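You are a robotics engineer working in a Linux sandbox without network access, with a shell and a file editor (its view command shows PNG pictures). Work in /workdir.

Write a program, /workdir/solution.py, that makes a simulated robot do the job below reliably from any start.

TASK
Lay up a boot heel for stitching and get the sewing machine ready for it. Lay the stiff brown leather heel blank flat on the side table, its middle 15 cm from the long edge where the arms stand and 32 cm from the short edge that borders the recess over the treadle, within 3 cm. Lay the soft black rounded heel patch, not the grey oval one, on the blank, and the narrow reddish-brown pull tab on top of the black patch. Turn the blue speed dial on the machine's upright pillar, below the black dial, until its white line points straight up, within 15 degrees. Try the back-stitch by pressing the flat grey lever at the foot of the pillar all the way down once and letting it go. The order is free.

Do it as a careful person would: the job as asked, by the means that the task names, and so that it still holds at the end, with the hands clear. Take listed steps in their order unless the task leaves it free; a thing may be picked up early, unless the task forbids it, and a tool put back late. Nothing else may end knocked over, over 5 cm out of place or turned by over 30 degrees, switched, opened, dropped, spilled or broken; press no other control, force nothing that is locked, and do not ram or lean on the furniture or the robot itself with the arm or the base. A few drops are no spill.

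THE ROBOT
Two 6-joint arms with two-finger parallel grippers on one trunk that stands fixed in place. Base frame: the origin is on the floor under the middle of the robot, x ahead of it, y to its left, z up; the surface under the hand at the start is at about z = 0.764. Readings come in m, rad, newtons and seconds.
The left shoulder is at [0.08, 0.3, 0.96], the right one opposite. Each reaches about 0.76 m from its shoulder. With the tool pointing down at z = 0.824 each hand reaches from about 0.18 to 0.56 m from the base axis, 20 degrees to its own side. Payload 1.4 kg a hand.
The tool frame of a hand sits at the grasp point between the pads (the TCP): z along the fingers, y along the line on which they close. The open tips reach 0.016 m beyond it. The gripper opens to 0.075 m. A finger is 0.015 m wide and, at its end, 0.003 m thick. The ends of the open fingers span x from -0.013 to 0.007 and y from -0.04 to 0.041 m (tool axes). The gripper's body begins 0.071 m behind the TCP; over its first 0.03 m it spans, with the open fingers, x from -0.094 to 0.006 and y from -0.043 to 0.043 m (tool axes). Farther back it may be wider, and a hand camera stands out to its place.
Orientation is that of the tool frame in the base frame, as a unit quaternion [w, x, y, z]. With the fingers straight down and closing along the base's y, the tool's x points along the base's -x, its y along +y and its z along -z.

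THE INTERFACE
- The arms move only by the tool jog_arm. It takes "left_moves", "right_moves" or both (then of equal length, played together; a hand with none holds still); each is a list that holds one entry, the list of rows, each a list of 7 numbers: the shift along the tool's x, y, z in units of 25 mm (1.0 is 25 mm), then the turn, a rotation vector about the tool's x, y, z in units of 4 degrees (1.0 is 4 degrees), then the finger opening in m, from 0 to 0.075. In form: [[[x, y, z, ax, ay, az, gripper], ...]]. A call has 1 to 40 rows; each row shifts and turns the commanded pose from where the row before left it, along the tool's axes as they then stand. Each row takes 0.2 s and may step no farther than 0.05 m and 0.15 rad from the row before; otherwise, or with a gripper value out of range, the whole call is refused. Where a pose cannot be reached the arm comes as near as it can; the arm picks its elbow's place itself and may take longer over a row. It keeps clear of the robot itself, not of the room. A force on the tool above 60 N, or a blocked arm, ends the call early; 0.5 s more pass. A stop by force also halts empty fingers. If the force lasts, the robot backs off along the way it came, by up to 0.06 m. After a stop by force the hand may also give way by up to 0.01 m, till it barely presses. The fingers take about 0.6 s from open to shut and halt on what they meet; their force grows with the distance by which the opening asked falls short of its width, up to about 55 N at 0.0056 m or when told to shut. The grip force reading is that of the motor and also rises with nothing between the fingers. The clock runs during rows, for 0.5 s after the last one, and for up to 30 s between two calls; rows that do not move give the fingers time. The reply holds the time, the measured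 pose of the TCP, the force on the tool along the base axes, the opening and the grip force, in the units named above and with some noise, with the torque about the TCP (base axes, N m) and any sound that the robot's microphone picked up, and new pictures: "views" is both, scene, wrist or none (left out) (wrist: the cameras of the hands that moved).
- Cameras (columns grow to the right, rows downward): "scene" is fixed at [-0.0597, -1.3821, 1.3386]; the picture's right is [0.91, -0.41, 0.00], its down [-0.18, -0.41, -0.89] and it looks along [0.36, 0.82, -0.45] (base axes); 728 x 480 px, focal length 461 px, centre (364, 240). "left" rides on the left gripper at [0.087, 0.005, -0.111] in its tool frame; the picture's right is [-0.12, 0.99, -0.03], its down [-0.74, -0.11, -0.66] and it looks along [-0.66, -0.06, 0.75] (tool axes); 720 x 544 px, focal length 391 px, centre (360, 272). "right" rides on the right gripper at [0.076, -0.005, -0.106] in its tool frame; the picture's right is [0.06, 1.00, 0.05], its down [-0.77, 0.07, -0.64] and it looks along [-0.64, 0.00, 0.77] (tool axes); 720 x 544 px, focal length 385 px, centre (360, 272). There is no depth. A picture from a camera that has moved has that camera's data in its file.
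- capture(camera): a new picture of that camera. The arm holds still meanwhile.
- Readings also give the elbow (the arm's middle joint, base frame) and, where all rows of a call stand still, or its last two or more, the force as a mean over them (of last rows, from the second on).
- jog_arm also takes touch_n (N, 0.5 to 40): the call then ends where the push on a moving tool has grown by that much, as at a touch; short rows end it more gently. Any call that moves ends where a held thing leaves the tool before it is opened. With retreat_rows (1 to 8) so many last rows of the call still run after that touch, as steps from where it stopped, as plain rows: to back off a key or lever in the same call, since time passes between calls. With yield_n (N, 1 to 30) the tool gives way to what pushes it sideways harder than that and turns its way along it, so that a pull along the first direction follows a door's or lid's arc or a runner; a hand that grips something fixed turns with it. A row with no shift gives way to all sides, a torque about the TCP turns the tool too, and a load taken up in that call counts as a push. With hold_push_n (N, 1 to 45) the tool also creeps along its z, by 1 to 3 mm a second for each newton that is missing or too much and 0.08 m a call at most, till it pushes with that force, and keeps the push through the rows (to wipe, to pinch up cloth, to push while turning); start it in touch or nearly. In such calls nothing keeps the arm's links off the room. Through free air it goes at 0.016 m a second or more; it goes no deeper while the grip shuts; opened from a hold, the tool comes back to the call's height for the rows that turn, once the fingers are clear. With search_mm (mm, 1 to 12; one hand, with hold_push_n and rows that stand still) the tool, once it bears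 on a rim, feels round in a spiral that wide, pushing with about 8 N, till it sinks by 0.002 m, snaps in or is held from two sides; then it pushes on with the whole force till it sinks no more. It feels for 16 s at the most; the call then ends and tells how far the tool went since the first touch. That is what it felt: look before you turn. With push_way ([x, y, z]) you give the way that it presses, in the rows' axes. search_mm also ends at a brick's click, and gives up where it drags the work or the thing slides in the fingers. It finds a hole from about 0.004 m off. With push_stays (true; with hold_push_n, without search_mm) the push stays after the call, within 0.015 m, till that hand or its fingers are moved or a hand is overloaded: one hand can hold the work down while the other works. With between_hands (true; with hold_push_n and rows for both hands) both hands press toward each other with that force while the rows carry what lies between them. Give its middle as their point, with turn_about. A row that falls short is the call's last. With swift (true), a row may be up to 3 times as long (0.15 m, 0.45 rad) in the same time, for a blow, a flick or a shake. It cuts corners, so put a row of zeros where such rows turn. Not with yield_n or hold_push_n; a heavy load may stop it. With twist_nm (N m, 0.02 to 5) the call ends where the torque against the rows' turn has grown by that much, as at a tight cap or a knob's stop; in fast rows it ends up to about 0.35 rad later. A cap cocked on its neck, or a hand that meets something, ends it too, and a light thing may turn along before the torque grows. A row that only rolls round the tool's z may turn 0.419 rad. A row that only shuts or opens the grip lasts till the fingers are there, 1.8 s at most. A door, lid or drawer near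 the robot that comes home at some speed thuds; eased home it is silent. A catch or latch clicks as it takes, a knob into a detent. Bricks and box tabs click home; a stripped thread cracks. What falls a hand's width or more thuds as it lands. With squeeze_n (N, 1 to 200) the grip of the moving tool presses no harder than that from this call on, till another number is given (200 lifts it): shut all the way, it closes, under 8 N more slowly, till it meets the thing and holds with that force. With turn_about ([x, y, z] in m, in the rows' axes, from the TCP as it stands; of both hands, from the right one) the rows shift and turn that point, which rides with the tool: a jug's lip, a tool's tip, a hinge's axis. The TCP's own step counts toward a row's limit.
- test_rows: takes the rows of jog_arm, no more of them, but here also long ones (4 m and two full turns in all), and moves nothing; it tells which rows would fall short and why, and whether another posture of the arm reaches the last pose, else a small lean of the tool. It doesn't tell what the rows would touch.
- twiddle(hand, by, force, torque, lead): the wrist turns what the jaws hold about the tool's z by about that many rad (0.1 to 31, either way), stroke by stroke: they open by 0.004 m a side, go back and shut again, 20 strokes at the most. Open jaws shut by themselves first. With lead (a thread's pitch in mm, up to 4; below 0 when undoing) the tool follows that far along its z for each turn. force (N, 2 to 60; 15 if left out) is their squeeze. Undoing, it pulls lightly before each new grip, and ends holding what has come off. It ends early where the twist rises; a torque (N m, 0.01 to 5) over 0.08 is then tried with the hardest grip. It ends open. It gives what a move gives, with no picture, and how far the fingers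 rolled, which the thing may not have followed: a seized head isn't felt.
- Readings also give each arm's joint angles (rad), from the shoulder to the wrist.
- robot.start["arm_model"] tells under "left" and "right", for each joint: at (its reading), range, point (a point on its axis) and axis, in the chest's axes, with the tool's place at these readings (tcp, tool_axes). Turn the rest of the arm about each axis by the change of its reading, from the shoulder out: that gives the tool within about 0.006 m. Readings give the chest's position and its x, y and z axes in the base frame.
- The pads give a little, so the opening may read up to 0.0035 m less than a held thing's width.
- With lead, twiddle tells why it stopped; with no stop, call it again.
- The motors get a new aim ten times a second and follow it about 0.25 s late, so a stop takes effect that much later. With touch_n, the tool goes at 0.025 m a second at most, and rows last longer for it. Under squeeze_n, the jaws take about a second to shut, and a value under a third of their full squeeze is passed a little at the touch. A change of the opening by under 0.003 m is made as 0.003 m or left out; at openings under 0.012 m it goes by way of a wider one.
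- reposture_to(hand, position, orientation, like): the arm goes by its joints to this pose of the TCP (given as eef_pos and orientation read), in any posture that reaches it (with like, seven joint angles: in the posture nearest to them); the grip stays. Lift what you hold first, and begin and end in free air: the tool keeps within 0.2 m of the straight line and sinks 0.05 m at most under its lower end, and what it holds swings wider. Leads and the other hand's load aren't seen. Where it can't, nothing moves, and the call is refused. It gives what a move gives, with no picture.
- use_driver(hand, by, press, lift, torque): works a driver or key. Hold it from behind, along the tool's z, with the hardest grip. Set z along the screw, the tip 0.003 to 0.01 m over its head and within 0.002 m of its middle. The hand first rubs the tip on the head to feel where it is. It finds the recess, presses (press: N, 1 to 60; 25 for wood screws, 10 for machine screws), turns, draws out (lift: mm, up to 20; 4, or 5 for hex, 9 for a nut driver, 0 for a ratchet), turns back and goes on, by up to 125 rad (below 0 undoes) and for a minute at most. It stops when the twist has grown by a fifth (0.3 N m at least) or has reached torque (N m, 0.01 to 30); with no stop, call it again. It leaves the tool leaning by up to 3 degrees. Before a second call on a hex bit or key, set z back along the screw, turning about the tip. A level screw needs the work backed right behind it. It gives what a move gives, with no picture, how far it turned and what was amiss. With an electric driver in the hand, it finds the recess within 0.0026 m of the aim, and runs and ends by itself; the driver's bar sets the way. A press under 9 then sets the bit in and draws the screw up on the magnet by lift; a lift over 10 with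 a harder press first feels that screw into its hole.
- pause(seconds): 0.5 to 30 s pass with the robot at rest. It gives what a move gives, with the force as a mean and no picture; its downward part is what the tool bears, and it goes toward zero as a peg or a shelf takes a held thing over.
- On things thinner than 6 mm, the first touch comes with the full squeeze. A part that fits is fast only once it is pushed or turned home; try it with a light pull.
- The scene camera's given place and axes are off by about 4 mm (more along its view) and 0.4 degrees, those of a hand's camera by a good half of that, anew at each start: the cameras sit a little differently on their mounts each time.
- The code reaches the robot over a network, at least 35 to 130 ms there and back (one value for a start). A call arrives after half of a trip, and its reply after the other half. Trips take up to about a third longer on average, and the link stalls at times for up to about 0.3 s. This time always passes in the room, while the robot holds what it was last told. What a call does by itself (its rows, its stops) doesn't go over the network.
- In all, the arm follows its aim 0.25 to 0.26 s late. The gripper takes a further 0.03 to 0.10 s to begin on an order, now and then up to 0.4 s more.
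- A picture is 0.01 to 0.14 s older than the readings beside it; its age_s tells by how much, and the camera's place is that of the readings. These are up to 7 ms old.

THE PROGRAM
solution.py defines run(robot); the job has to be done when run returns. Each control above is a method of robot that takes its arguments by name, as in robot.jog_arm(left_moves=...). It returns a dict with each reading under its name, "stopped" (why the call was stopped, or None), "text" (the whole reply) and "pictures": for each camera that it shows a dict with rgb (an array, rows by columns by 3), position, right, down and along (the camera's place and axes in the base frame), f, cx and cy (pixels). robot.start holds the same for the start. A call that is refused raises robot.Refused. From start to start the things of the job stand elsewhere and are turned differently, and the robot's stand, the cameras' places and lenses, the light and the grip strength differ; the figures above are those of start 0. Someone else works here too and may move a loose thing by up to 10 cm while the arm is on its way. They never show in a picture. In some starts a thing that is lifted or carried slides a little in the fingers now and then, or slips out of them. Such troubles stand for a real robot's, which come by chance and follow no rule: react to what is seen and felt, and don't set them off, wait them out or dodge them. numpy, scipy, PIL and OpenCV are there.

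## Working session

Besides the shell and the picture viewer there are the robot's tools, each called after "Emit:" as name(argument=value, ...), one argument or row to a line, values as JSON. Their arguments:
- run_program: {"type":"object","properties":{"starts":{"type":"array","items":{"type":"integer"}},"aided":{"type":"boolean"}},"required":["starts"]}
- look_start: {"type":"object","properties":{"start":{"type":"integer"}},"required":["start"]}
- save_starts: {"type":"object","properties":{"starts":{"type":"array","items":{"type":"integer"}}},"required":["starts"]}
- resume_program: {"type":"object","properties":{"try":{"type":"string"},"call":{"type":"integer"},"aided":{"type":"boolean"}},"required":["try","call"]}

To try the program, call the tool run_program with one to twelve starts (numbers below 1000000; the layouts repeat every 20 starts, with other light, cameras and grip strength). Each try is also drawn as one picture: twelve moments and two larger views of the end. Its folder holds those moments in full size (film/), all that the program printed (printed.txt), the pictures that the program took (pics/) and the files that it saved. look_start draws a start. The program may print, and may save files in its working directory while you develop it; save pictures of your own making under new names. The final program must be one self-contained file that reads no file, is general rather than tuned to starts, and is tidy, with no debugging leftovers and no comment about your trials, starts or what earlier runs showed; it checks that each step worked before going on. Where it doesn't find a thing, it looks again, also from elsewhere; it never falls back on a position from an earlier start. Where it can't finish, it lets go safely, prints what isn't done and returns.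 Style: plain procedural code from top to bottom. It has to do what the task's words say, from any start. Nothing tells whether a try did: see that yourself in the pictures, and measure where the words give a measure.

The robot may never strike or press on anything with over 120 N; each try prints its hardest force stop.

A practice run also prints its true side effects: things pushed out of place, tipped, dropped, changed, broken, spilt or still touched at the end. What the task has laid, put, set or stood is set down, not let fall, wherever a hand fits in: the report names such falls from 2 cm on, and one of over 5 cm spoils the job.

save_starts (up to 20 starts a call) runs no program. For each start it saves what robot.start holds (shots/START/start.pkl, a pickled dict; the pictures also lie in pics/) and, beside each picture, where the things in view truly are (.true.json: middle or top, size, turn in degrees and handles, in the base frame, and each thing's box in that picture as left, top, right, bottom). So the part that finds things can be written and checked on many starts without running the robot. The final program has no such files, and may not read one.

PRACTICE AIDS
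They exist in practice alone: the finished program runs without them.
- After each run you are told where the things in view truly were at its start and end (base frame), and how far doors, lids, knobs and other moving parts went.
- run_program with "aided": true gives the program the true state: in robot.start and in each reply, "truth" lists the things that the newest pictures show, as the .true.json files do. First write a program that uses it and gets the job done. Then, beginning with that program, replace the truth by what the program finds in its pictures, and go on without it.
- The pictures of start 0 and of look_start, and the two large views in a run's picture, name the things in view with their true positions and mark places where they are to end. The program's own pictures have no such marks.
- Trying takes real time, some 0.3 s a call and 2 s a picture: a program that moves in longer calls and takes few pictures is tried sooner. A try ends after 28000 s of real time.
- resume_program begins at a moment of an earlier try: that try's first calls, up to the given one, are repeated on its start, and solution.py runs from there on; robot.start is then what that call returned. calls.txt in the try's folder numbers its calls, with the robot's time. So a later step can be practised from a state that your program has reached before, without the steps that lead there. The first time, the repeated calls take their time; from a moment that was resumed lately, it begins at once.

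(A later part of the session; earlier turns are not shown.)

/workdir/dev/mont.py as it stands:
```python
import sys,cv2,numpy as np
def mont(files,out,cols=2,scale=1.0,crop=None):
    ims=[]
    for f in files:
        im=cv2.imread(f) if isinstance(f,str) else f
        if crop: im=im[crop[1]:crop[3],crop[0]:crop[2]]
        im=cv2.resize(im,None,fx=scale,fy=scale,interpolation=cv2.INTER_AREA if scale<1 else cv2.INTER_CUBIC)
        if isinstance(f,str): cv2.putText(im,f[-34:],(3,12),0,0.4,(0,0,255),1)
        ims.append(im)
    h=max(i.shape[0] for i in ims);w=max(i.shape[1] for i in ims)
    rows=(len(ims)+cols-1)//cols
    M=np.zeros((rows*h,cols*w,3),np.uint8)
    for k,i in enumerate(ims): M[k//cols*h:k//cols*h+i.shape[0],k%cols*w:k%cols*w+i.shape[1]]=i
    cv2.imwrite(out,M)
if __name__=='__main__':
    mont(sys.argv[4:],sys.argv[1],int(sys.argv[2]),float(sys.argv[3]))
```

View /workdir/runs/003_start1/pics/000_scene.png

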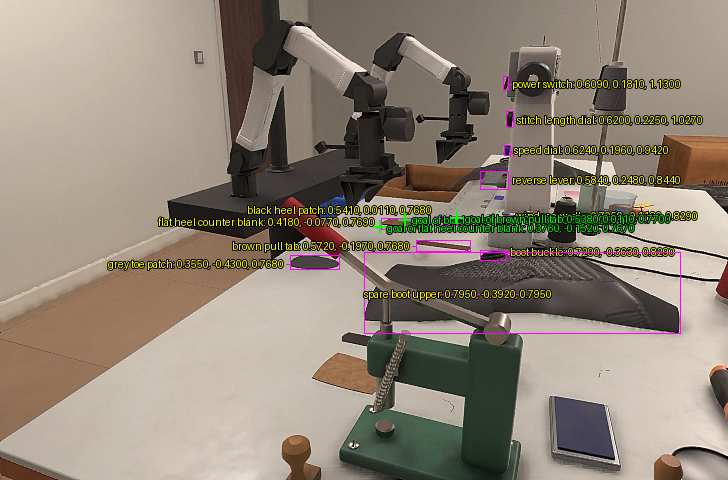

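```bash
cd /workdir; cat > /tmp/a.py <<'E'
import json,glob,pickle,numpy as np
from scipy.spatial.transform import Rotation as Ro
np.set_printoptions(precision=3,suppress=True,linewidth=200)
for s in range(20):
    d={}
    for c in ['scene','left','right']:
        for t in json.load(open(f'shots/{s}/pics/000_{c}.true.json'))['things']:
            d.setdefault(t['name'],t)
    st=pickle.load(open(f'shots/{s}/start.pkl','rb'))
    lv=np.array(d['reverse lever']['pivot']); g=np.array(d['grey toe patch']['centre'])
    a=np.arctan2(*(lv-g)[[1,0]])-np.arctan2(0.587,0.318)+np.radians(0.3)
    R=np.array([[np.cos(a),np.sin(a),0],[-np.sin(a),np.cos(a),0],[0,0,1]])
    o=lv-[0,0,0.078]
    print(s,'yaw %.1f'%np.degrees(a),o,'blank',R@(d['flat heel counter blank']['centre']-o),end=' ')
    print(st['pictures']['scene']['position'],st['pictures']['scene']['f'])
    for h in ['left','right']:
        q=st[h+'_orientation'];T=Ro.from_quat(q[1:]+q[:1]).as_matrix();p=st['pictures'][h]
        print('      ',h,T.T@(p['position']-st[h+'_eef_pos']),T.T@p['along'],T.T@p['right'],p['f'],p['rgb'].shape)
    if s in (1,4):
        for k,t in d.items():
            print('            ',k,R@(t.get('centre',t.get('top'))-o),t.get('size'),[R@(h-o) for h in t.get('handles',[])],R@(t['pivot']-o) if 'pivot' in t else '',[R@(h-o) for h in t.get('corners',[])])
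    if s==0: print('goal',R@(np.array([0.313,-0.197,0.764])-o))
E
python3 /tmp/a.py
```

```text
0 yaw -4.1 [0.606 0.093 0.764] blank [-0.304 -0.074  0.002] [-0.06  -1.382  1.339] 460.8
       left [ 0.085  0.004 -0.11 ] [-0.662 -0.06   0.747] [-0.123  0.992 -0.03 ] 390.9 (544, 720, 3)
       right [ 0.076 -0.006 -0.105] [-0.639  0.001  0.769] [0.058 0.997 0.047] 384.7 (544, 720, 3)
goal [-0.272 -0.31   0.   ]
1 yaw 5.8 [0.615 0.185 0.767] blank [-0.223 -0.241  0.002] [ 0.935 -1.323  1.195] 511.5
       left [ 0.081  0.003 -0.111] [-0.568 -0.075  0.82 ] [-0.051  0.997  0.056] 365.0 (544, 720, 3)
       right [ 0.085 -0.014 -0.111] [-0.619  0.064  0.783] [0.174 0.983 0.058] 445.7 (544, 720, 3)
             speed dial [0.01  0.01  0.175] None [array([0.007, 0.009, 0.175])] [0.02  0.01  0.175] []
             reverse lever [-0.024  0.066  0.077] None [array([-0.036,  0.138,  0.082])] [0.    0.    0.078] []
             flat heel counter blank [-0.223 -0.241  0.002] [0.115, 0.065, 0.004] []  []
             front of the side table [-0.296 -0.706  0.   ] [0.84, 0.23] []  []
             black heel patch [-0.091 -0.166  0.001] None []  [array([-0.048, -0.187,  0.001]), array([-0.049, -0.144,  0.001]), array([-0.136, -0.136,  0.001]), array([-0.135, -0.195,  0.001])]
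             brown pull tab [-0.082 -0.376  0.001] None []  [array([-0.02 , -0.389,  0.001]), array([-0.019, -0.362,  0.001]), array([-0.145, -0.362,  0.001]), array([-0.144, -0.389,  0.001])]
             grey toe patch [-0.321 -0.585  0.001] None []  [array([-0.273, -0.598,  0.001]), array([-0.281, -0.559,  0.001]), array([-0.367, -0.556,  0.001]), array([-0.361, -0.623,  0.001])]
             stitch length dial [0.009 0.039 0.26 ] None [array([0.007, 0.039, 0.26 ])] [0.02  0.039 0.26 ] []
             boot buckle [ 0.058 -0.557  0.062] [0.024, 0.051, 0.012] []  []
             power switch [-0.006 -0.003  0.363] None [] [-0.003 -0.004  0.362] []
             knee lifter [-0.04   0.127 -0.2  ] None [] [ 0.048  0.115 -0.055] []
             winder spindle [ 0.059 -0.311  0.062] None [] [ 0.059 -0.311  0.062] []
             green winder key [ 0.047 -0.25   0.059] None []  []
             grey bobbin [ 0.057 -0.144  0.009] [0.021, 0.021, 0.01] []  []
             spare boot upper [ 0.12  -0.592  0.028] None []  [array([ 0.374, -0.648,  0.001]), array([ 0.248, -0.445,  0.001]), array([-0.134, -0.544,  0.005]), array([-0.124, -0.792,  0.001])]
             empty bobbin [ 0.099 -0.107  0.009] [0.021, 0.021, 0.01] []  []
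2 yaw 6.0 [0.6   0.227 0.768] blank [-0.264 -0.272  0.002] [-0.124 -1.294  1.227] 659.4
       left [ 0.082  0.007 -0.107] [-0.62  -0.07   0.782] [-0.166  0.985 -0.043] 435.4 (544, 720, 3)
       right [ 0.086 -0.005 -0.11 ] [-0.588  0.105  0.802] [ 0.042  0.994 -0.099] 417.2 (544, 720, 3)
3 yaw -4.6 [0.647 0.106 0.756] blank [-0.378 -0.238  0.001] [ 0.801 -1.366  1.233] 495.5
       left [ 0.083  0.003 -0.11 ] [-0.642 -0.068  0.763] [-0.073  0.997  0.028] 388.1 (544, 720, 3)
       right [ 0.08  -0.014 -0.11 ] [-0.638  0.108  0.762] [0.197 0.98  0.026] 414.3 (544, 720, 3)
4 yaw 0.3 [0.574 0.167 0.763] blank [-0.133 -0.091  0.002] [-0.338 -1.246  1.222] 659.4
       left [ 0.079  0.006 -0.108] [-0.582 -0.072  0.81 ] [-0.138  0.99  -0.011] 360.9 (544, 720, 3)
       right [ 0.084 -0.014 -0.109] [-0.61   0.127  0.782] [ 0.061  0.992 -0.114] 383.1 (544, 720, 3)
             speed dial [0.01  0.011 0.175] None [array([0.007, 0.011, 0.175])] [0.02  0.011 0.175] []
             reverse lever [-0.025  0.067  0.077] None [array([-0.037,  0.14 ,  0.082])] [0.    0.    0.078] []
             flat heel counter blank [-0.133 -0.091  0.002] [0.115, 0.065, 0.004] []  []
             front of the side table [-0.297 -0.704  0.   ] [0.84, 0.23] []  []
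             black heel patch [-0.092 -0.165  0.001] None []  [array([-0.049, -0.187,  0.001]), array([-0.049, -0.143,  0.001]), array([-0.136, -0.135,  0.001]), array([-0.135, -0.194,  0.001])]
             brown pull tab [-0.082 -0.375  0.001] None []  [array([-0.019, -0.388,  0.001]), array([-0.019, -0.361,  0.001]), array([-0.144, -0.361,  0.001]), array([-0.144, -0.388,  0.001])]
             grey toe patch [-0.321 -0.585  0.001] None []  [array([-0.272, -0.599,  0.001]), array([-0.281, -0.559,  0.001]), array([-0.367, -0.556,  0.001]), array([-0.361, -0.622,  0.001])]
             stitch length dial [0.009 0.041 0.26 ] None [array([0.006, 0.041, 0.26 ])] [0.019 0.041 0.26 ] []
             boot buckle [ 0.057 -0.555  0.062] [0.024, 0.051, 0.012] []  []
             winder spindle [ 0.058 -0.309  0.061] None [] [ 0.058 -0.309  0.062] []
             spare boot upper [ 0.121 -0.591  0.028] None []  [array([ 0.375, -0.647,  0.001]), array([ 0.249, -0.444,  0.001]), array([-0.134, -0.543,  0.005]), array([-0.124, -0.791,  0.001])]
             green winder key [ 0.046 -0.249  0.059] None []  []
             power switch [-0.007 -0.003  0.363] None [] [-0.004 -0.003  0.362] []
             black bobbin [ 0.012 -0.098  0.009] [0.021, 0.021, 0.01] []  []
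             hook cover [0.053 0.363 0.165] None [array([0.053, 0.368, 0.166])] [0.052 0.331 0.145] []
5 yaw 3.3 [0.632 0.177 0.763] blank [-0.222 -0.154  0.002] [ 0.85  -1.715  1.368] 659.4
       left [ 0.08   0.012 -0.106] [-0.634 -0.007  0.773] [-0.075  0.996 -0.052] 378.8 (544, 720, 3)
       right [ 0.084 -0.015 -0.106] [-0.544  0.106  0.833] [ 0.181  0.983 -0.007] 422.6 (544, 720, 3)
6 yaw -1.5 [0.572 0.155 0.768] blank [-0.319 -0.074  0.002] [ 0.608 -1.751  1.388] 659.4
       left [ 0.075  0.001 -0.105] [-0.664 -0.029  0.748] [-0.103  0.993 -0.053] 413.6 (544, 720, 3)
       right [ 0.079 -0.01  -0.107] [-0.639  0.094  0.764] [0.164 0.986 0.016] 361.6 (544, 720, 3)
7 yaw 0.8 [0.607 0.191 0.751] blank [-0.341 -0.221  0.002] [ 0.892 -1.315  1.152] 555.8
       left [ 0.086  0.012 -0.109] [-0.622 -0.079  0.779] [-0.06   0.997  0.053] 396.0 (544, 720, 3)
       right [ 0.088 -0.008 -0.11 ] [-0.545  0.112  0.831] [ 0.2    0.98  -0.001] 366.3 (544, 720, 3)
8 yaw -4.9 [0.617 0.064 0.754] blank [-0.304 -0.056  0.002] [ 0.759 -1.427  1.161] 532.9
       left [ 0.079  0.008 -0.11 ] [-0.565  0.005  0.825] [-0.022  1.    -0.021] 442.7 (544, 720, 3)
       right [ 0.084 -0.015 -0.105] [-0.603 -0.006  0.798] [0.058 0.997 0.051] 438.7 (544, 720, 3)
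9 yaw 4.3 [0.6   0.189 0.757] blank [-0.366 -0.249  0.002] [ 0.345 -1.448  1.202] 509.6
       left [ 0.082  0.008 -0.106] [-0.673 -0.07   0.736] [-0.069  0.997  0.032] 429.5 (544, 720, 3)
       right [ 0.088 -0.01  -0.111] [-0.564  0.111  0.818] [ 0.122  0.991 -0.05 ] 361.5 (544, 720, 3)
10 yaw -2.3 [0.644 0.064 0.768] blank [-0.264 -0.073  0.002] [-0.438 -1.128  1.359] 615.3
       left [ 0.083  0.005 -0.11 ] [-0.583 -0.007  0.812] [-0.016  1.    -0.003] 375.8 (544, 720, 3)
       right [ 0.079 -0.011 -0.108] [-0.59   0.024  0.807] [0.042 0.999 0.   ] 413.0 (544, 720, 3)
11 yaw 2.3 [0.63  0.146 0.759] blank [-0.263 -0.269  0.002] [ 0.803 -1.768  1.204] 659.4
       left [ 0.085  0.014 -0.109] [-0.62  -0.106  0.778] [-0.068  0.994  0.081] 417.0 (544, 720, 3)
       right [ 0.078 -0.005 -0.109] [-0.607  0.062  0.792] [0.162 0.986 0.046] 401.3 (544, 720, 3)
12 yaw -0.5 [0.601 0.082 0.767] blank [-0.275 -0.273  0.002] [ 0.763 -1.4    1.325] 445.3
       left [ 0.084  0.014 -0.11 ] [-0.561 -0.028  0.827] [-0.033  0.999  0.011] 429.8 (544, 720, 3)
       right [ 0.08  -0.004 -0.109] [-0.595  0.03   0.803] [0.067 0.998 0.013] 433.7 (544, 720, 3)
13 yaw -5.8 [0.609 0.036 0.756] blank [-0.37  -0.158  0.002] [ 0.473 -1.509  1.243] 459.2
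       left [ 0.079  0.008 -0.107] [-0.554 -0.077  0.829] [-0.118  0.993  0.013] 369.6 (544, 720, 3)
       right [ 0.078 -0.009 -0.108] [-0.586  0.002  0.81 ] [-0.002  1.    -0.003] 450.5 (544, 720, 3)
14 yaw 1.0 [0.638 0.169 0.755] blank [-0.375 -0.21   0.002] [-0.251 -1.201  1.381] 572.6
       left [ 0.081  0.01  -0.111] [-0.555 -0.002  0.832] [-0.039  0.999 -0.024] 392.7 (544, 720, 3)
       right [ 0.086 -0.012 -0.11 ] [-0.633 -0.002  0.774] [-0.007  1.    -0.003] 380.0 (544, 720, 3)
15 yaw -5.2 [0.576 0.133 0.763] blank [-0.304 -0.123  0.002] [-0.28  -1.639  1.464] 653.1
       left [ 0.079  0.012 -0.11 ] [-0.623 -0.128  0.772] [-0.135  0.989  0.055] 387.0 (544, 720, 3)
       right [ 0.084 -0.005 -0.111] [-0.639 -0.002  0.769] [0.103 0.991 0.089] 362.2 (544, 720, 3)
16 yaw 0.6 [0.586 0.143 0.757] blank [-0.372 -0.157  0.002] [ 0.8   -1.372  1.161] 527.1
       left [ 0.079  0.006 -0.105] [-0.675 -0.014  0.738] [-0.098  0.993 -0.071] 432.4 (544, 720, 3)
       right [ 0.08  -0.009 -0.108] [-0.55   0.084  0.831] [ 0.122  0.992 -0.02 ] 423.3 (544, 720, 3)
17 yaw 3.7 [0.564 0.221 0.752] blank [-0.203 -0.058  0.002] [-0.107 -1.65   1.434] 659.4
       left [ 0.079  0.014 -0.105] [-0.54  -0.025  0.841] [-0.014  1.     0.021] 424.7 (544, 720, 3)
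       right [ 0.089 -0.004 -0.11 ] [-0.674  0.02   0.739] [0.061 0.998 0.028] 449.5 (544, 720, 3)
18 yaw -5.3 [0.616 0.05  0.759] blank [-0.341 -0.16   0.002] [ 0.669 -1.415  1.376] 428.6
       left [ 0.082  0.009 -0.111] [-0.551 -0.051  0.833] [-0.104  0.995 -0.008] 368.2 (544, 720, 3)
       right [ 0.084 -0.011 -0.109] [-0.656  0.007  0.755] [0.051 0.998 0.035] 385.1 (544, 720, 3)
19 yaw -2.4 [0.653 0.064 0.76 ] blank [-0.291 -0.118  0.002] [-0.491 -1.099  1.258] 594.9
       left [ 0.079  0.012 -0.107] [-0.587 -0.044  0.809] [-0.06   0.998  0.011] 374.9 (544, 720, 3)
       right [ 0.079 -0.006 -0.11 ] [-0.605  0.057  0.794] [ 0.067  0.998 -0.021] 449.5 (544, 720, 3)
```

```bash
cd /workdir; cat > /tmp/a.py <<'E'
import json,glob,pickle,numpy as np,cv2,sys
sys.path.insert(0,'dev')
from mont import mont
np.set_printoptions(precision=1,suppress=True,linewidth=200)
def proj(p,X):
    d=np.array(X)-p['position'];z=d@p['along']
    return np.stack([p['cx']+p['f']*(d@p['right'])/z,p['cy']+p['f']*(d@p['down'])/z],-1)
ims=[]
for s in range(20):
    st=pickle.load(open(f'shots/{s}/start.pkl','rb'))
    for c in ['scene','left','right']:
        p=st['pictures'][c]; im=p['rgb'][...,::-1].copy()
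        for t in json.load(open(f'shots/{s}/pics/000_{c}.true.json'))['things']:
            if 'own_corners' in t and 'box' in t and 'spare' not in t['name']:
                uv=proj(p,t['own_corners'])
                b=np.r_[uv.min(0),uv.max(0)]
                if 'tab' in t['name'] or c=='left': print(s,c,t['name'],np.array(t['box'])-b)
                cv2.polylines(im,[np.int32(uv)],True,(0,255,0))
        if c=='right' and s in (1,5,8,10,13,15): ims.append(im)
mont(ims,'/tmp/m.png',3,0.7)
E
python3 /tmp/a.py
```

```text
0 scene brown pull tab [ 0.4 -0.9  0.8 -0.5]
0 left black heel patch [149.8  71.5   9.5   6. ]
0 right brown pull tab [-16.5   0.4  -4.7   3.7]
1 scene brown pull tab [-0.9  1.7 -0.3  2.7]
1 left black heel patch [ 14.7 -10.5  12.2  -6.7]
1 right brown pull tab [ 23.6 -19.7 -19.4 -21.3]
2 scene brown pull tab [ 2.1 -0.1  2.4  0.2]
2 left black heel patch [ 31.3   2.6 -23.8  16. ]
2 right brown pull tab [ 13.    3.5  -4.1 -69.1]
3 scene brown pull tab [-0.4  0.7 -0.1  1. ]
3 left black heel patch [76.1 16.3 -8.   4. ]
3 right brown pull tab [ 0.4 -3.2 -4.6 -2.6]
4 scene brown pull tab [-0.9 -4.9 -1.4 -4.1]
4 left black heel patch [ 28.2 -10.1 -11.9  -4.4]
4 right brown pull tab [-0.3 -6.4 -2.9  2.2]
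5 scene brown pull tab [ 1.2 -0.8  2.   0.3]
5 left black heel patch [51.4 15.9 10.9 17.2]
5 right brown pull tab [ 14.3  -4.1 -26.9  -0.2]
6 scene brown pull tab [1.3 1.3 2.9 1.3]
6 right brown pull tab [ 4.8  3.6 -0.6  6.8]
7 scene brown pull tab [-2.4 -1.6 -2.  -1.7]
7 left black heel patch [  8.9 -18.5   9.6  -7.5]
7 right brown pull tab [ 35.4  -1.5   3.9 -52.4]
8 scene brown pull tab [-1.9 -0.8 -1.3 -0.6]
8 left boot upper at the machine [ -1.4  -9.4 -89.7 -24.3]
8 right brown pull tab [-1.3 -1.2  0.9  2.3]
9 scene brown pull tab [-0.3  2.  -1.1  2.2]
9 left black heel patch [ 54.7 -14.3  -9.1  -7.5]
9 right brown pull tab [-8.5 -6.  -5.8 -4.3]
10 scene brown pull tab [3.  3.9 4.4 4.5]
10 right brown pull tab [ 7.5  7.5  7.2 18.1]
11 scene brown pull tab [ 0.3 -4.2 -9.9 -4.4]
11 left black heel patch [ 34.4 -18.2  -2.2 -11.1]
11 right brown pull tab [ 0.5 -4.1 -3.5 -2.6]
12 scene brown pull tab [ 0.7 -0.7  0.9 -0.3]
12 left boot upper at the machine [   3.7  -20.4 -190.7  -19.3]
12 right brown pull tab [ 2.3 -0.1  1.5  7.8]
13 scene brown pull tab [-0.5  2.3 -0.2  3.4]
13 right brown pull tab [-8.  -4.4 -0.7 -0.6]
14 scene brown pull tab [-0.2  0.8  0.7  1. ]
14 left black heel patch [75.2 -7.2  4.1 -5.4]
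14 right brown pull tab [-23.9  -0.8 -22.8   1.1]
15 scene brown pull tab [1.4 2.2 1.  1.9]
15 left black heel patch [ 82.1  17.7 -14.    6.7]
15 right brown pull tab [ 8.1 -8.9 10.5 -2.3]
16 scene brown pull tab [2.9 1.9 3.1 2.2]
16 right brown pull tab [ 11.3 -10.5   1.6  -1.6]
17 scene brown pull tab [0.5 2.8 0.9 2.6]
17 left black heel patch [82.1 13.5 -9.  16. ]
17 right brown pull tab [ 13.4 -16.4   7.7 -29.9]
18 scene brown pull tab [ 3.7 -2.2  3.9 -1.6]
18 right brown pull tab [-6.2  5.9 -2.6  6.2]
19 scene brown pull tab [0.9 0.1 1.3 0. ]
19 right brown pull tab [ 6.6  8.6 -0.2 16.8]
```

View /tmp/m.png

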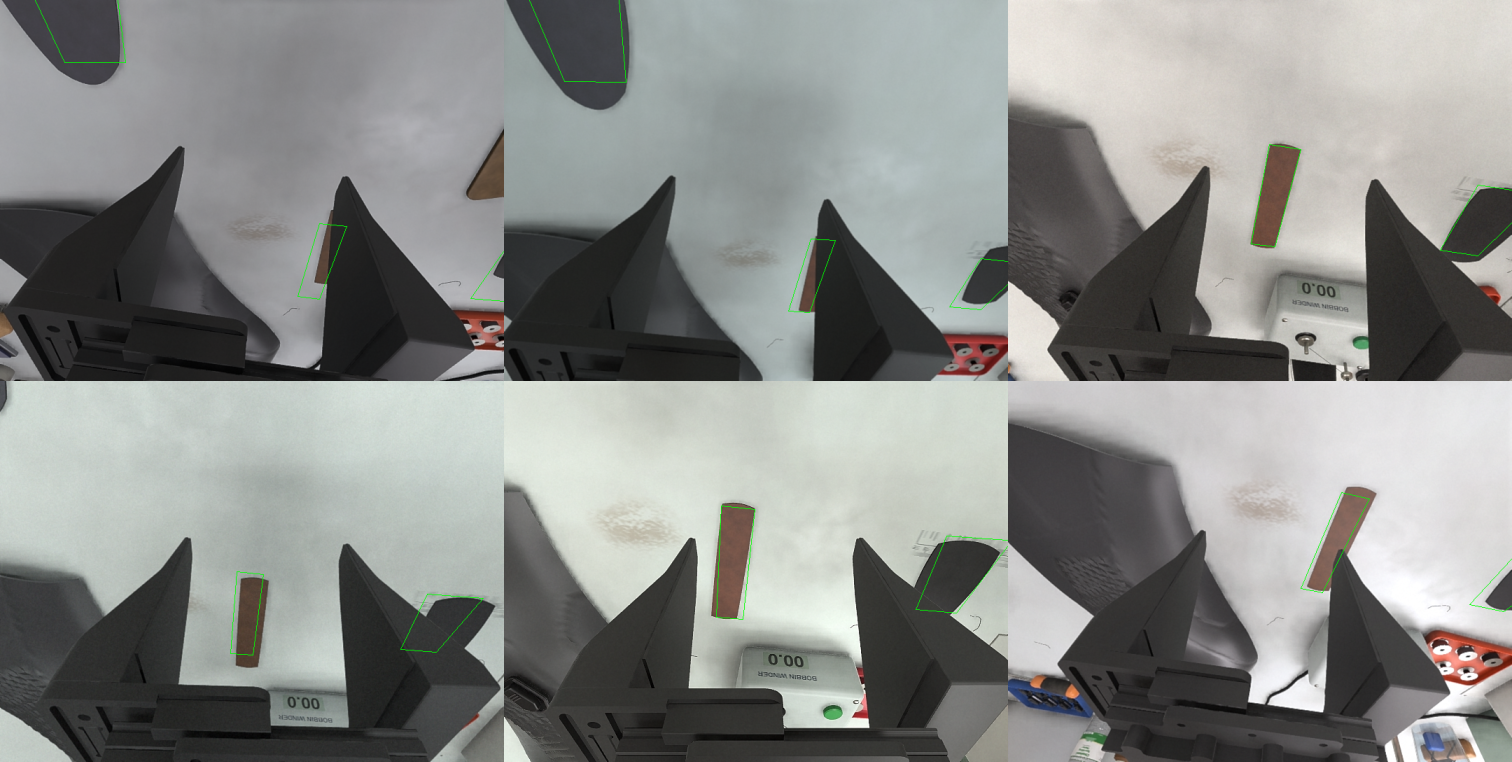

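```bash
cd /workdir; cat > dev/lib0.py <<'E'
import pickle
import numpy as np, cv2
from scipy.spatial.transform import Rotation as Rot
np.set_printoptions(precision=4,suppress=True,linewidth=200)
DOWN=np.diag([-1.,1,-1])
S={}
LOG=[]
def rot(ax,deg): return Rot.from_euler(ax,deg,degrees=True).as_matrix()
def pose(r,h):
    q=r[h+'_orientation'];return np.array(r[h+'_eef_pos'],float),Rot.from_quat([*q[1:],q[0]]).as_matrix()
def init(robot):
    S['robot']=robot;S['last']=robot.start
    for h in('left','right'):
        S[h]=pose(robot.start,h);S[h+'g']=0.075
    LOG.append(('start',robot.start))
def rows_to(p0,R0,p1,R1,g,v=0.03,w=0.12):
    rv=Rot.from_matrix(R0.T@R1).as_rotvec()
    n=int(max(1,np.ceil(np.linalg.norm(p1-p0)/v),np.ceil(np.linalg.norm(rv)/w)))
    rows=[]
    for i in range(n):
        R=R0@Rot.from_rotvec(rv*i/n).as_matrix()
        rows.append([*map(float,R.T@(p1-p0)/n/0.025),*map(float,np.degrees(rv/n)/4),float(g)])
    return rows
def show(tag,h,r):
    p,R=pose(r,h)
    print(f"{tag} t={r['time']:.1f} {h} p={p} dp={(p-S[h][0])*1000} dr={np.degrees(Rot.from_matrix(R@S[h][1].T).as_rotvec()).round(1)} F={r[h+'_force']} T={r[h+'_wrist_torque']} gap={r[h+'_finger_gap']} gf={r[h+'_grip_force']} stop={r['stopped']}")
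def move(h,p=None,R=None,g=None,v=0.03,w=0.12,still=0,tag='',**kw):
    p=S[h][0] if p is None else np.array(p,float);R=S[h][1] if R is None else R
    g=S[h+'g'] if g is None else g
    rows=rows_to(*S[h],p,R,g,v,w)+[[0,0,0,0,0,0,g]]*still
    r=S['robot'].jog_arm(**{h+'_moves':[rows]},**kw)
    S[h]=(p,R);S[h+'g']=g;S['last']=r
    show(tag,h,r);LOG.append((tag,r))
    return r
def save():
    pickle.dump(LOG,open('log.pkl','wb'))
def truth(name):
    for tag,r in LOG[::-1]:
        T=r.get('truth')
        if not T: continue
        for t in (T['things'] if isinstance(T,dict) and 'things' in T else T):
            if t['name']==name: return t
E
cat > dev/e1.py <<'E'
def run(robot):
    init(robot)
    print(robot.start.keys()); print(str(robot.start['truth'])[:300]); print([a for a in dir(robot) if a[0]!='_'])
    r=move('right',still=2);print(r['text']);print(r.keys())
    r=move('right',still=2)
    r=move('right',[0.40,-0.2,1.0],views='both')
    r=move('right',still=2)
    r=move('right',still=2)
    r=move('right',[0.35,-0.1,1.0],rot('y',20)@DOWN,views='both')
    print(r['text'])
    r=move('right',[0.3,0.0,0.98],rot('z',45)@rot('y',20)@DOWN,views='both')
    r=move('right',[0.35,-0.3,0.95],DOWN,views='both')
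    r=move('left',[0.35,0.25,1.0],rot('y',20)@DOWN,views='both')
    r=move('left',[0.42,0.25,0.95],rot('y',-45)@DOWN,views='both')
    r=move('left',[0.48,0.22,0.95],rot('y',-90)@DOWN,views='both')
    print(r['text'])
    r=move('left',[0.56,0.19,0.945],rot('z',6)@rot('y',-90)@DOWN,views='both')
    r=move('left',g=0,still=3,views='both')
    save()
E
cat dev/lib0.py dev/e1.py > solution.py
```

```text
(no output)
```

Emit:
run_program(
  starts=[1],
  aided=true,
)

```text
start 1: the program ran to its end; ended at 21 s after 13 calls; force stops 0; side effects: reverse lever was not taken as far as it goes; picture: runs/004_start1/film.png
truly, at the start (base frame, m): speed dial middle [0.624, 0.196, 0.942], turned to 55.0 degrees (shut -60.0, open 60.0); reverse lever middle [0.584, 0.248, 0.844], turned to -0.0 degrees (shut 0.0, open 14.0); flat heel counter blank middle [0.418, -0.077, 0.769], turned 6.0 degrees; front of the side table top [0.392, -0.547, 0.767], turned -84.0 degrees; black heel patch middle [0.541, 0.011, 0.768], its own corners [[0.494, 0.036, 0.768], [0.501, -0.023, 0.768], [0.586, -0.006, 0.768], [0.581, 0.037, 0.768]], 100% lying open; brown pull tab middle [0.572, -0.197, 0.768], its own corners [[0.508, -0.19, 0.768], [0.511, -0.217, 0.768], [0.635, -0.204, 0.768], [0.633, -0.177, 0.768]], 100% lying open; grey toe patch middle [0.355, -0.43, 0.768], its own corners [[0.306, -0.405, 0.768], [0.319, -0.471, 0.768], [0.401, -0.444, 0.768], [0.392, -0.4, 0.768]], 100% lying open; stitch length dial middle [0.62, 0.225, 1.027], turned to 0.0 degrees (shut -60.0, open 60.0); boot buckle middle [0.729, -0.363, 0.829], turned -48.0 degrees; power switch middle [0.609, 0.181, 1.13], turned to 12.0 degrees (shut -12.0, open 12.0);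 knee lifter middle [0.562, 0.307, 0.567], turned to -0.0 degrees (shut 0.0, open 14.0); winder spindle middle [0.705, -0.118, 0.829], turned to 0.0 degrees (shut 0.0, open 360.0); green winder key middle [0.687, -0.059, 0.826], slid to -0.0 (shut 0.0, open 0.002); grey bobbin middle [0.686, 0.048, 0.776], turned -85.0 degrees; spare boot upper middle [0.795, -0.392, 0.795], its own corners [[0.537, -0.37, 0.772], [0.572, -0.616, 0.768], [1.053, -0.422, 0.768], [0.907, -0.233, 0.768]], 93% lying open; empty bobbin middle [0.724, 0.089, 0.776], turned -85.0 degrees
truly, at the end (base frame, m): speed dial middle [0.624, 0.196, 0.942], turned to 55.0 degrees (shut -60.0, open 60.0); reverse lever middle [0.584, 0.248, 0.844], turned to -0.0 degrees (shut 0.0, open 14.0); flat heel counter blank middle [0.418, -0.077, 0.769], turned 6.0 degrees; front of the side table top [0.392, -0.547, 0.767], turned -84.0 degrees; black heel patch middle [0.541, 0.011, 0.768], its own corners [[0.494, 0.036, 0.768], [0.501, -0.023, 0.768], [0.586, -0.006, 0.768], [0.581, 0.037, 0.768]], 100% lying open; brown pull tab middle [0.572, -0.197, 0.768], its own corners [[0.508, -0.19, 0.768], [0.511, -0.217, 0.768], [0.635, -0.204, 0.768], [0.633, -0.177, 0.768]], 100% lying open; stitch length dial middle [0.62, 0.225, 1.027], turned to 0.0 degrees (shut -60.0, open 60.0); grey toe patch middle [0.355, -0.43, 0.768], its own corners [[0.306, -0.405, 0.768], [0.319, -0.471, 0.768], [0.401, -0.444, 0.768], [0.392, -0.4, 0.768]], 100% lying open; power switch middle [0.609, 0.181, 1.13], turned to 12.0 degrees (shut -12.0, open 12.0); handwheel middle [0.689, 0.128, 1.142], turned to 0.0 degrees (shut 0.0, open 360.0); red bobbin dish middle [0.707, 0.05, 0.774], turned -85.0 degrees; lid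 of the mint box middle [0.864, 0.251, 0.852], turned to -0.0 degrees (shut 0.0, open 110.0); green winder key middle [0.687, -0.059, 0.826], slid to -0.0 (shut 0.0, open 0.002); mint spares box middle [0.864, 0.251, 0.808], turned -84.0 degrees; blue pre-tension knob middle [0.575, 0.475, 1.135], turned to 0.0 degrees (shut -90.0, open 90.0); boot buckle middle [0.729, -0.363, 0.829], turned -48.0 degrees
truly, parts that move: speed dial turns from -60 (shut) to 60 (open) degrees: 55 at the start, 55 to 55 on the way, 55 at the end; reverse lever turns from 0 (shut) to 14 (open) degrees: -0 at the start, -0 to -0 on the way, -0 at the end; stitch length dial turns from -60 (shut) to 60 (open) degrees: 0 at the start, 0 to 0 on the way, 0 at the end; power switch turns from -12 (shut) to 12 (open) degrees: 12 at the start, 12 to 12 on the way, 12 at the end; knee lifter turns from 0 (shut) to 14 (open) degrees: -0 at the start, -0 to -0 on the way, -0 at the end; winder spindle turns from 0 (shut) to 360 (open) degrees: 0 at the start, 0 to 0 on the way, 0 at the end; green winder key slides from 0 (shut) to 2 (open) mm: -0 at the start, -0 to -0 on the way, -0 at the end; handwheel turns from 0 (shut) to 360 (open) degrees: 0 at the start, 0 to 0 on the way, 0 at the end
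.01, 0.03, 0.01]
right_finger_gap: 0.075
right_grip_force: 0.0
right_joint angles: [0.248, 0.513, 0.0, 1.103, 1.536, 1.559, 0.234]
right_elbow: [0.205, -0.2631, 1.1899]
right hand out of reach, approached as far as the arm can: row 1 (row 1: joint 4 at its end (1 is at the shoulder); short by 0.028 m and 0.087 rad)
right joints allow a turn about the tool's z of: [1.745, -2.443]
chest position: [-0.0001, -0.0, 0.9598]
chest axes: [[1.0, 0.0, 0.0], [0.0, 1.0, 0.0], [0.0, 0.0, 1.0]]
 t=9.4 right p=[ 0.3561 -0.1005  0.9658] dp=[  56.1 -100.5  -14.2] dr=[  1.5 -19.4  -0.2] F=[-3.9, -4.4, -1.8] T=[0.07, -0.03, -0.07] gap=0.075 gf=0.1 stop=None
 t=12.2 right p=[ 0.4126 -0.399   0.9482] dp=[ 62.6 -99.   -1.8] dr=[  0.3 -19.    0. ] F=[-2.7, 1.3, -1.1] T=[-0.07, 0.07, -0.09] gap=0.075 gf=0.1 stop=None
 t=13.6 left p=[0.3648 0.2696 0.9598] dp=[ 14.8  19.6 -40.2] dr=[ 0.3 -7.7 -0.2] F=[-2.0, 0.7, -1.0] T=[0.02, 0.01, -0.07] gap=0.075 gf=0.0 stop=None
 t=16.2 left p=[0.4422 0.2683 0.9163] dp=[ 22.2  18.3 -33.7] dr=[ 0.  -6.3  0. ] F=[2.5, -0.1, -0.4] T=[-0.08, 0.09, -0.03] gap=0.075 gf=0.1 stop=None
 t=18.2 left p=[0.4954 0.2425 0.9266] dp=[ 15.4  22.5 -23.4] dr=[-0.1 -1.6  0.1] F=[-0.5, 1.8, 1.7] T=[-0.06, -0.02, -0.08] gap=0.075 gf=0.0 stop=None
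time: 18.2
left_eef_pos: [0.4954, 0.2425, 0.9266]
left_orientation: [0.717, -0.001, 0.697, 0.0]
left_force: [-0.5, 1.8, 1.7]
left_wrist_torque: [-0.06, -0.02, -0.08]
left_finger_gap: 0.075
left_grip_force: 0.0
left_joint angles: [0.213, 0.396, 0.0, 2.67, -1.524, 1.784, -0.005]
left_elbow: [0.1789, 0.274, 1.204]
left hand out of reach, approached as far as the arm can: row 7 (row 7: joint 4 at its end (1 is at the shoulder); short by 0.007 m and 0.105 rad)
right_eef_pos: [0.4126, -0.3992, 0.9482]
right_orientation: [0.165, 0.0, 0.986, 0.003]
right_force: [-4.1, 0.5, -1.1]
right_wrist_torque: [-0.01, 0.08, -0.08]
right_finger_gap: 0.075
right_grip_force: 0.1
right_joint angles: [-0.288, 0.232, 0.0, 1.686, 0.906, 1.471, -0.271]
right_elbow: [0.1369, -0.3231, 1.2169]
left joints allow a turn about the tool's z of: [0.524, -0.349]
chest position: [-0.0001, -0.0, 0.9598]
chest axes: [[1.0, 0.0, 0.0], [0.0, 1.0, 0.0], [0.0, 0.0, 1.0]]
 t=19.4 left p=[0.5742 0.2136 0.9265] dp=[ 14.2  23.6 -18.5] dr=[-0.2 -2.1  0. ] F=[-4.3, 2.3, 2.0] T=[-0.04, -0.09, -0.04] gap=0.075 gf=0.0 stop=None
 t=21.4 left p=[0.5745 0.2136 0.925 ] dp=[ 14.5  23.6 -20. ] dr=[ 0.  -1.9 -0.1] F=[-1.9, 1.9, 1.2] T=[-0.04, -0.02, -0.03] gap=0.0 gf=41.1 stop=None
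```

```bash
cd /workdir; head -42 runs/004_start1/printed.txt | cut -c1-420 | grep -v '^left_\|^chest'; ls runs/004_start1 runs/004_start1/pics; head -5 runs/004_start1/calls.txt
```

```text
dict_keys(['stopped', 'text', 'time', 'left_eef_pos', 'left_orientation', 'left_force', 'left_wrist_torque', 'left_finger_gap', 'left_grip_force', 'left_joint angles', 'left_elbow', 'right_eef_pos', 'right_orientation', 'right_force', 'right_wrist_torque', 'right_finger_gap', 'right_grip_force', 'right_joint angles', 'right_elbow', 'chest position', 'chest axes', 'truth', 'pictures', 'arm_model'])
[{'name': 'speed dial', 'centre': [0.624, 0.196, 0.942], 'handles': [[0.621, 0.195, 0.942]], 'moves': 'turns', 'axis': [0.99, 0.1, 0.0], 'pivot': [0.634, 0.197, 0.942], 'now': 55.0, 'shut_open': [-60.0, 60.0]}, {'name': 'reverse lever', 'centre': [0.584, 0.248, 0.844], 'handles': [[0.565, 0.319, 0.8
['Refused', 'start']
 t=1.2 right p=[ 0.3935 -0.2968  0.8839] dp=[0.  0.3 0. ] dr=[ 0.  -0.   0.1] F=[0.0, 0.2, 0.3] T=[-0.02, 0.0, 0.0] gap=0.075 gf=0.0 stop=None
time: 1.2
right_eef_pos: [0.3935, -0.2968, 0.8839]
right_orientation: [-0.008, -0.007, 1.0, 0.004]
right_force: [0.0, 0.2, 0.3]
right_mean force: [-0.02, -0.06, 0.08]
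right_wrist_torque: [-0.02, 0.0, 0.0]
right_finger_gap: 0.075
right_grip_force: 0.0
right_joint angles: [0.005, 0.469, 0.0, 1.632, 1.056, 1.562, -0.007]
right_elbow: [0.199, -0.2989, 1.1959]
right joints allow a turn about the tool's z of: [2.094, -2.094]
dict_keys(['stopped', 'text', 'time', 'left_eef_pos', 'left_orientation', 'left_force', 'left_mean force', 'left_wrist_torque', 'left_finger_gap', 'left_grip_force', 'left_joint angles', 'left_elbow', 'right_eef_pos', 'right_orientation', 'right_force', 'right_mean force', 'right_wrist_torque', 'right_finger_gap', 'right_grip_force', 'right_joint angles', 'right_elbow', "right joints allow a turn about the tool's z o
 t=2.4 right p=[ 0.3935 -0.2968  0.8839] dp=[0.  0.3 0. ] dr=[ 0.  -0.   0.1] F=[0.6, 0.1, -0.3] T=[-0.02, -0.02, 0.0] gap=0.075 gf=0.1 stop=None
 t=4.2 right p=[ 0.3984 -0.2021  0.9989] dp=[-1.6 -2.1 -1.1] dr=[ 0.1 -0.2  0.1] F=[1.0, 0.4, 0.9] T=[-0.05, 0.07, -0.04] gap=0.075 gf=0.0 stop=None
 t=5.4 right p=[ 0.3983 -0.2018  0.9988] dp=[-1.7 -1.8 -1.2] dr=[ 0.1 -0.2  0.2] F=[-2.9, -2.1, -1.7] T=[-0.03, -0.01, 0.02] gap=0.075 gf=0.0 stop=None
 t=6.6 right p=[ 0.3983 -0.2018  0.9988] dp=[-1.7 -1.8 -1.2] dr=[ 0.1 -0.2  0.2] F=[-4.1, -1.5, -1.7] T=[-0.01, 0.02, 0.02] gap=0.075 gf=0.2 stop=None
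 t=7.3 right p=[ 0.3983 -0.2018  0.9988] dp=[  48.3 -101.8   -1.2] dr=[  0.7 -19.3   0.8] F=[-3.1, -0.5, -2.2] T=[-0.01, 0.03, 0.01] gap=0.075 gf=0.0 stop=None
time: 7.3
right_eef_pos: [0.3983, -0.2018, 0.9988]
runs/004_start1:
calls.txt
film
film.png
log.pkl
pics
printed.txt
solution.py

runs/004_start1/pics:
000_left.json
000_left.png
000_right.json
000_right.png
000_scene.json
000_scene.png
003_right.json
003_right.png
003_scene.json
003_scene.png
006_right.json
006_right.png
006_scene.json
006_scene.png
007_right.json
007_right.png
007_scene.json
007_scene.png
008_right.json
008_right.png
008_scene.json
008_scene.png
009_left.json
009_left.png
009_scene.json
009_scene.png
010_left.json
010_left.png
010_scene.json
010_scene.png
011_left.json
011_left.png
011_scene.json
011_scene.png
012_left.json
012_left.png
012_scene.json
012_scene.png
013_left.json
013_left.png
013_scene.json
013_scene.png
1 1.2 s jog_arm
2 2.4 s jog_arm
3 4.2 s jog_arm
4 5.4 s jog_arm
5 6.6 s jog_arm
```

View /workdir/runs/004_start1/film.png

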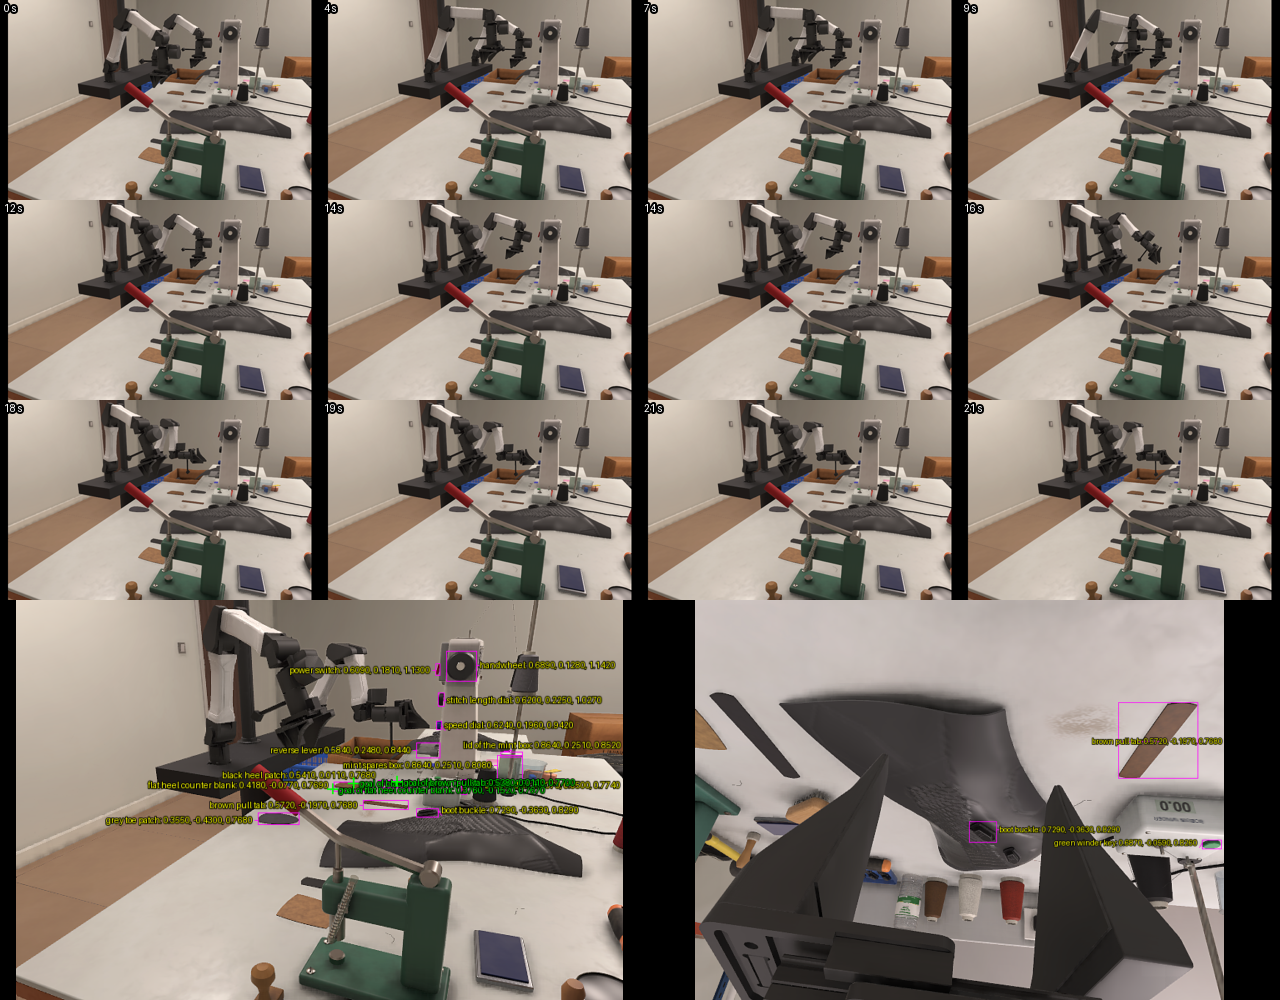

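```bash
cd /workdir; python3 dev/mont.py /tmp/m.png 2 1 runs/004_start1/pics/{007_right,010_left,011_left,012_left}.png
```

```text
(no output)
```

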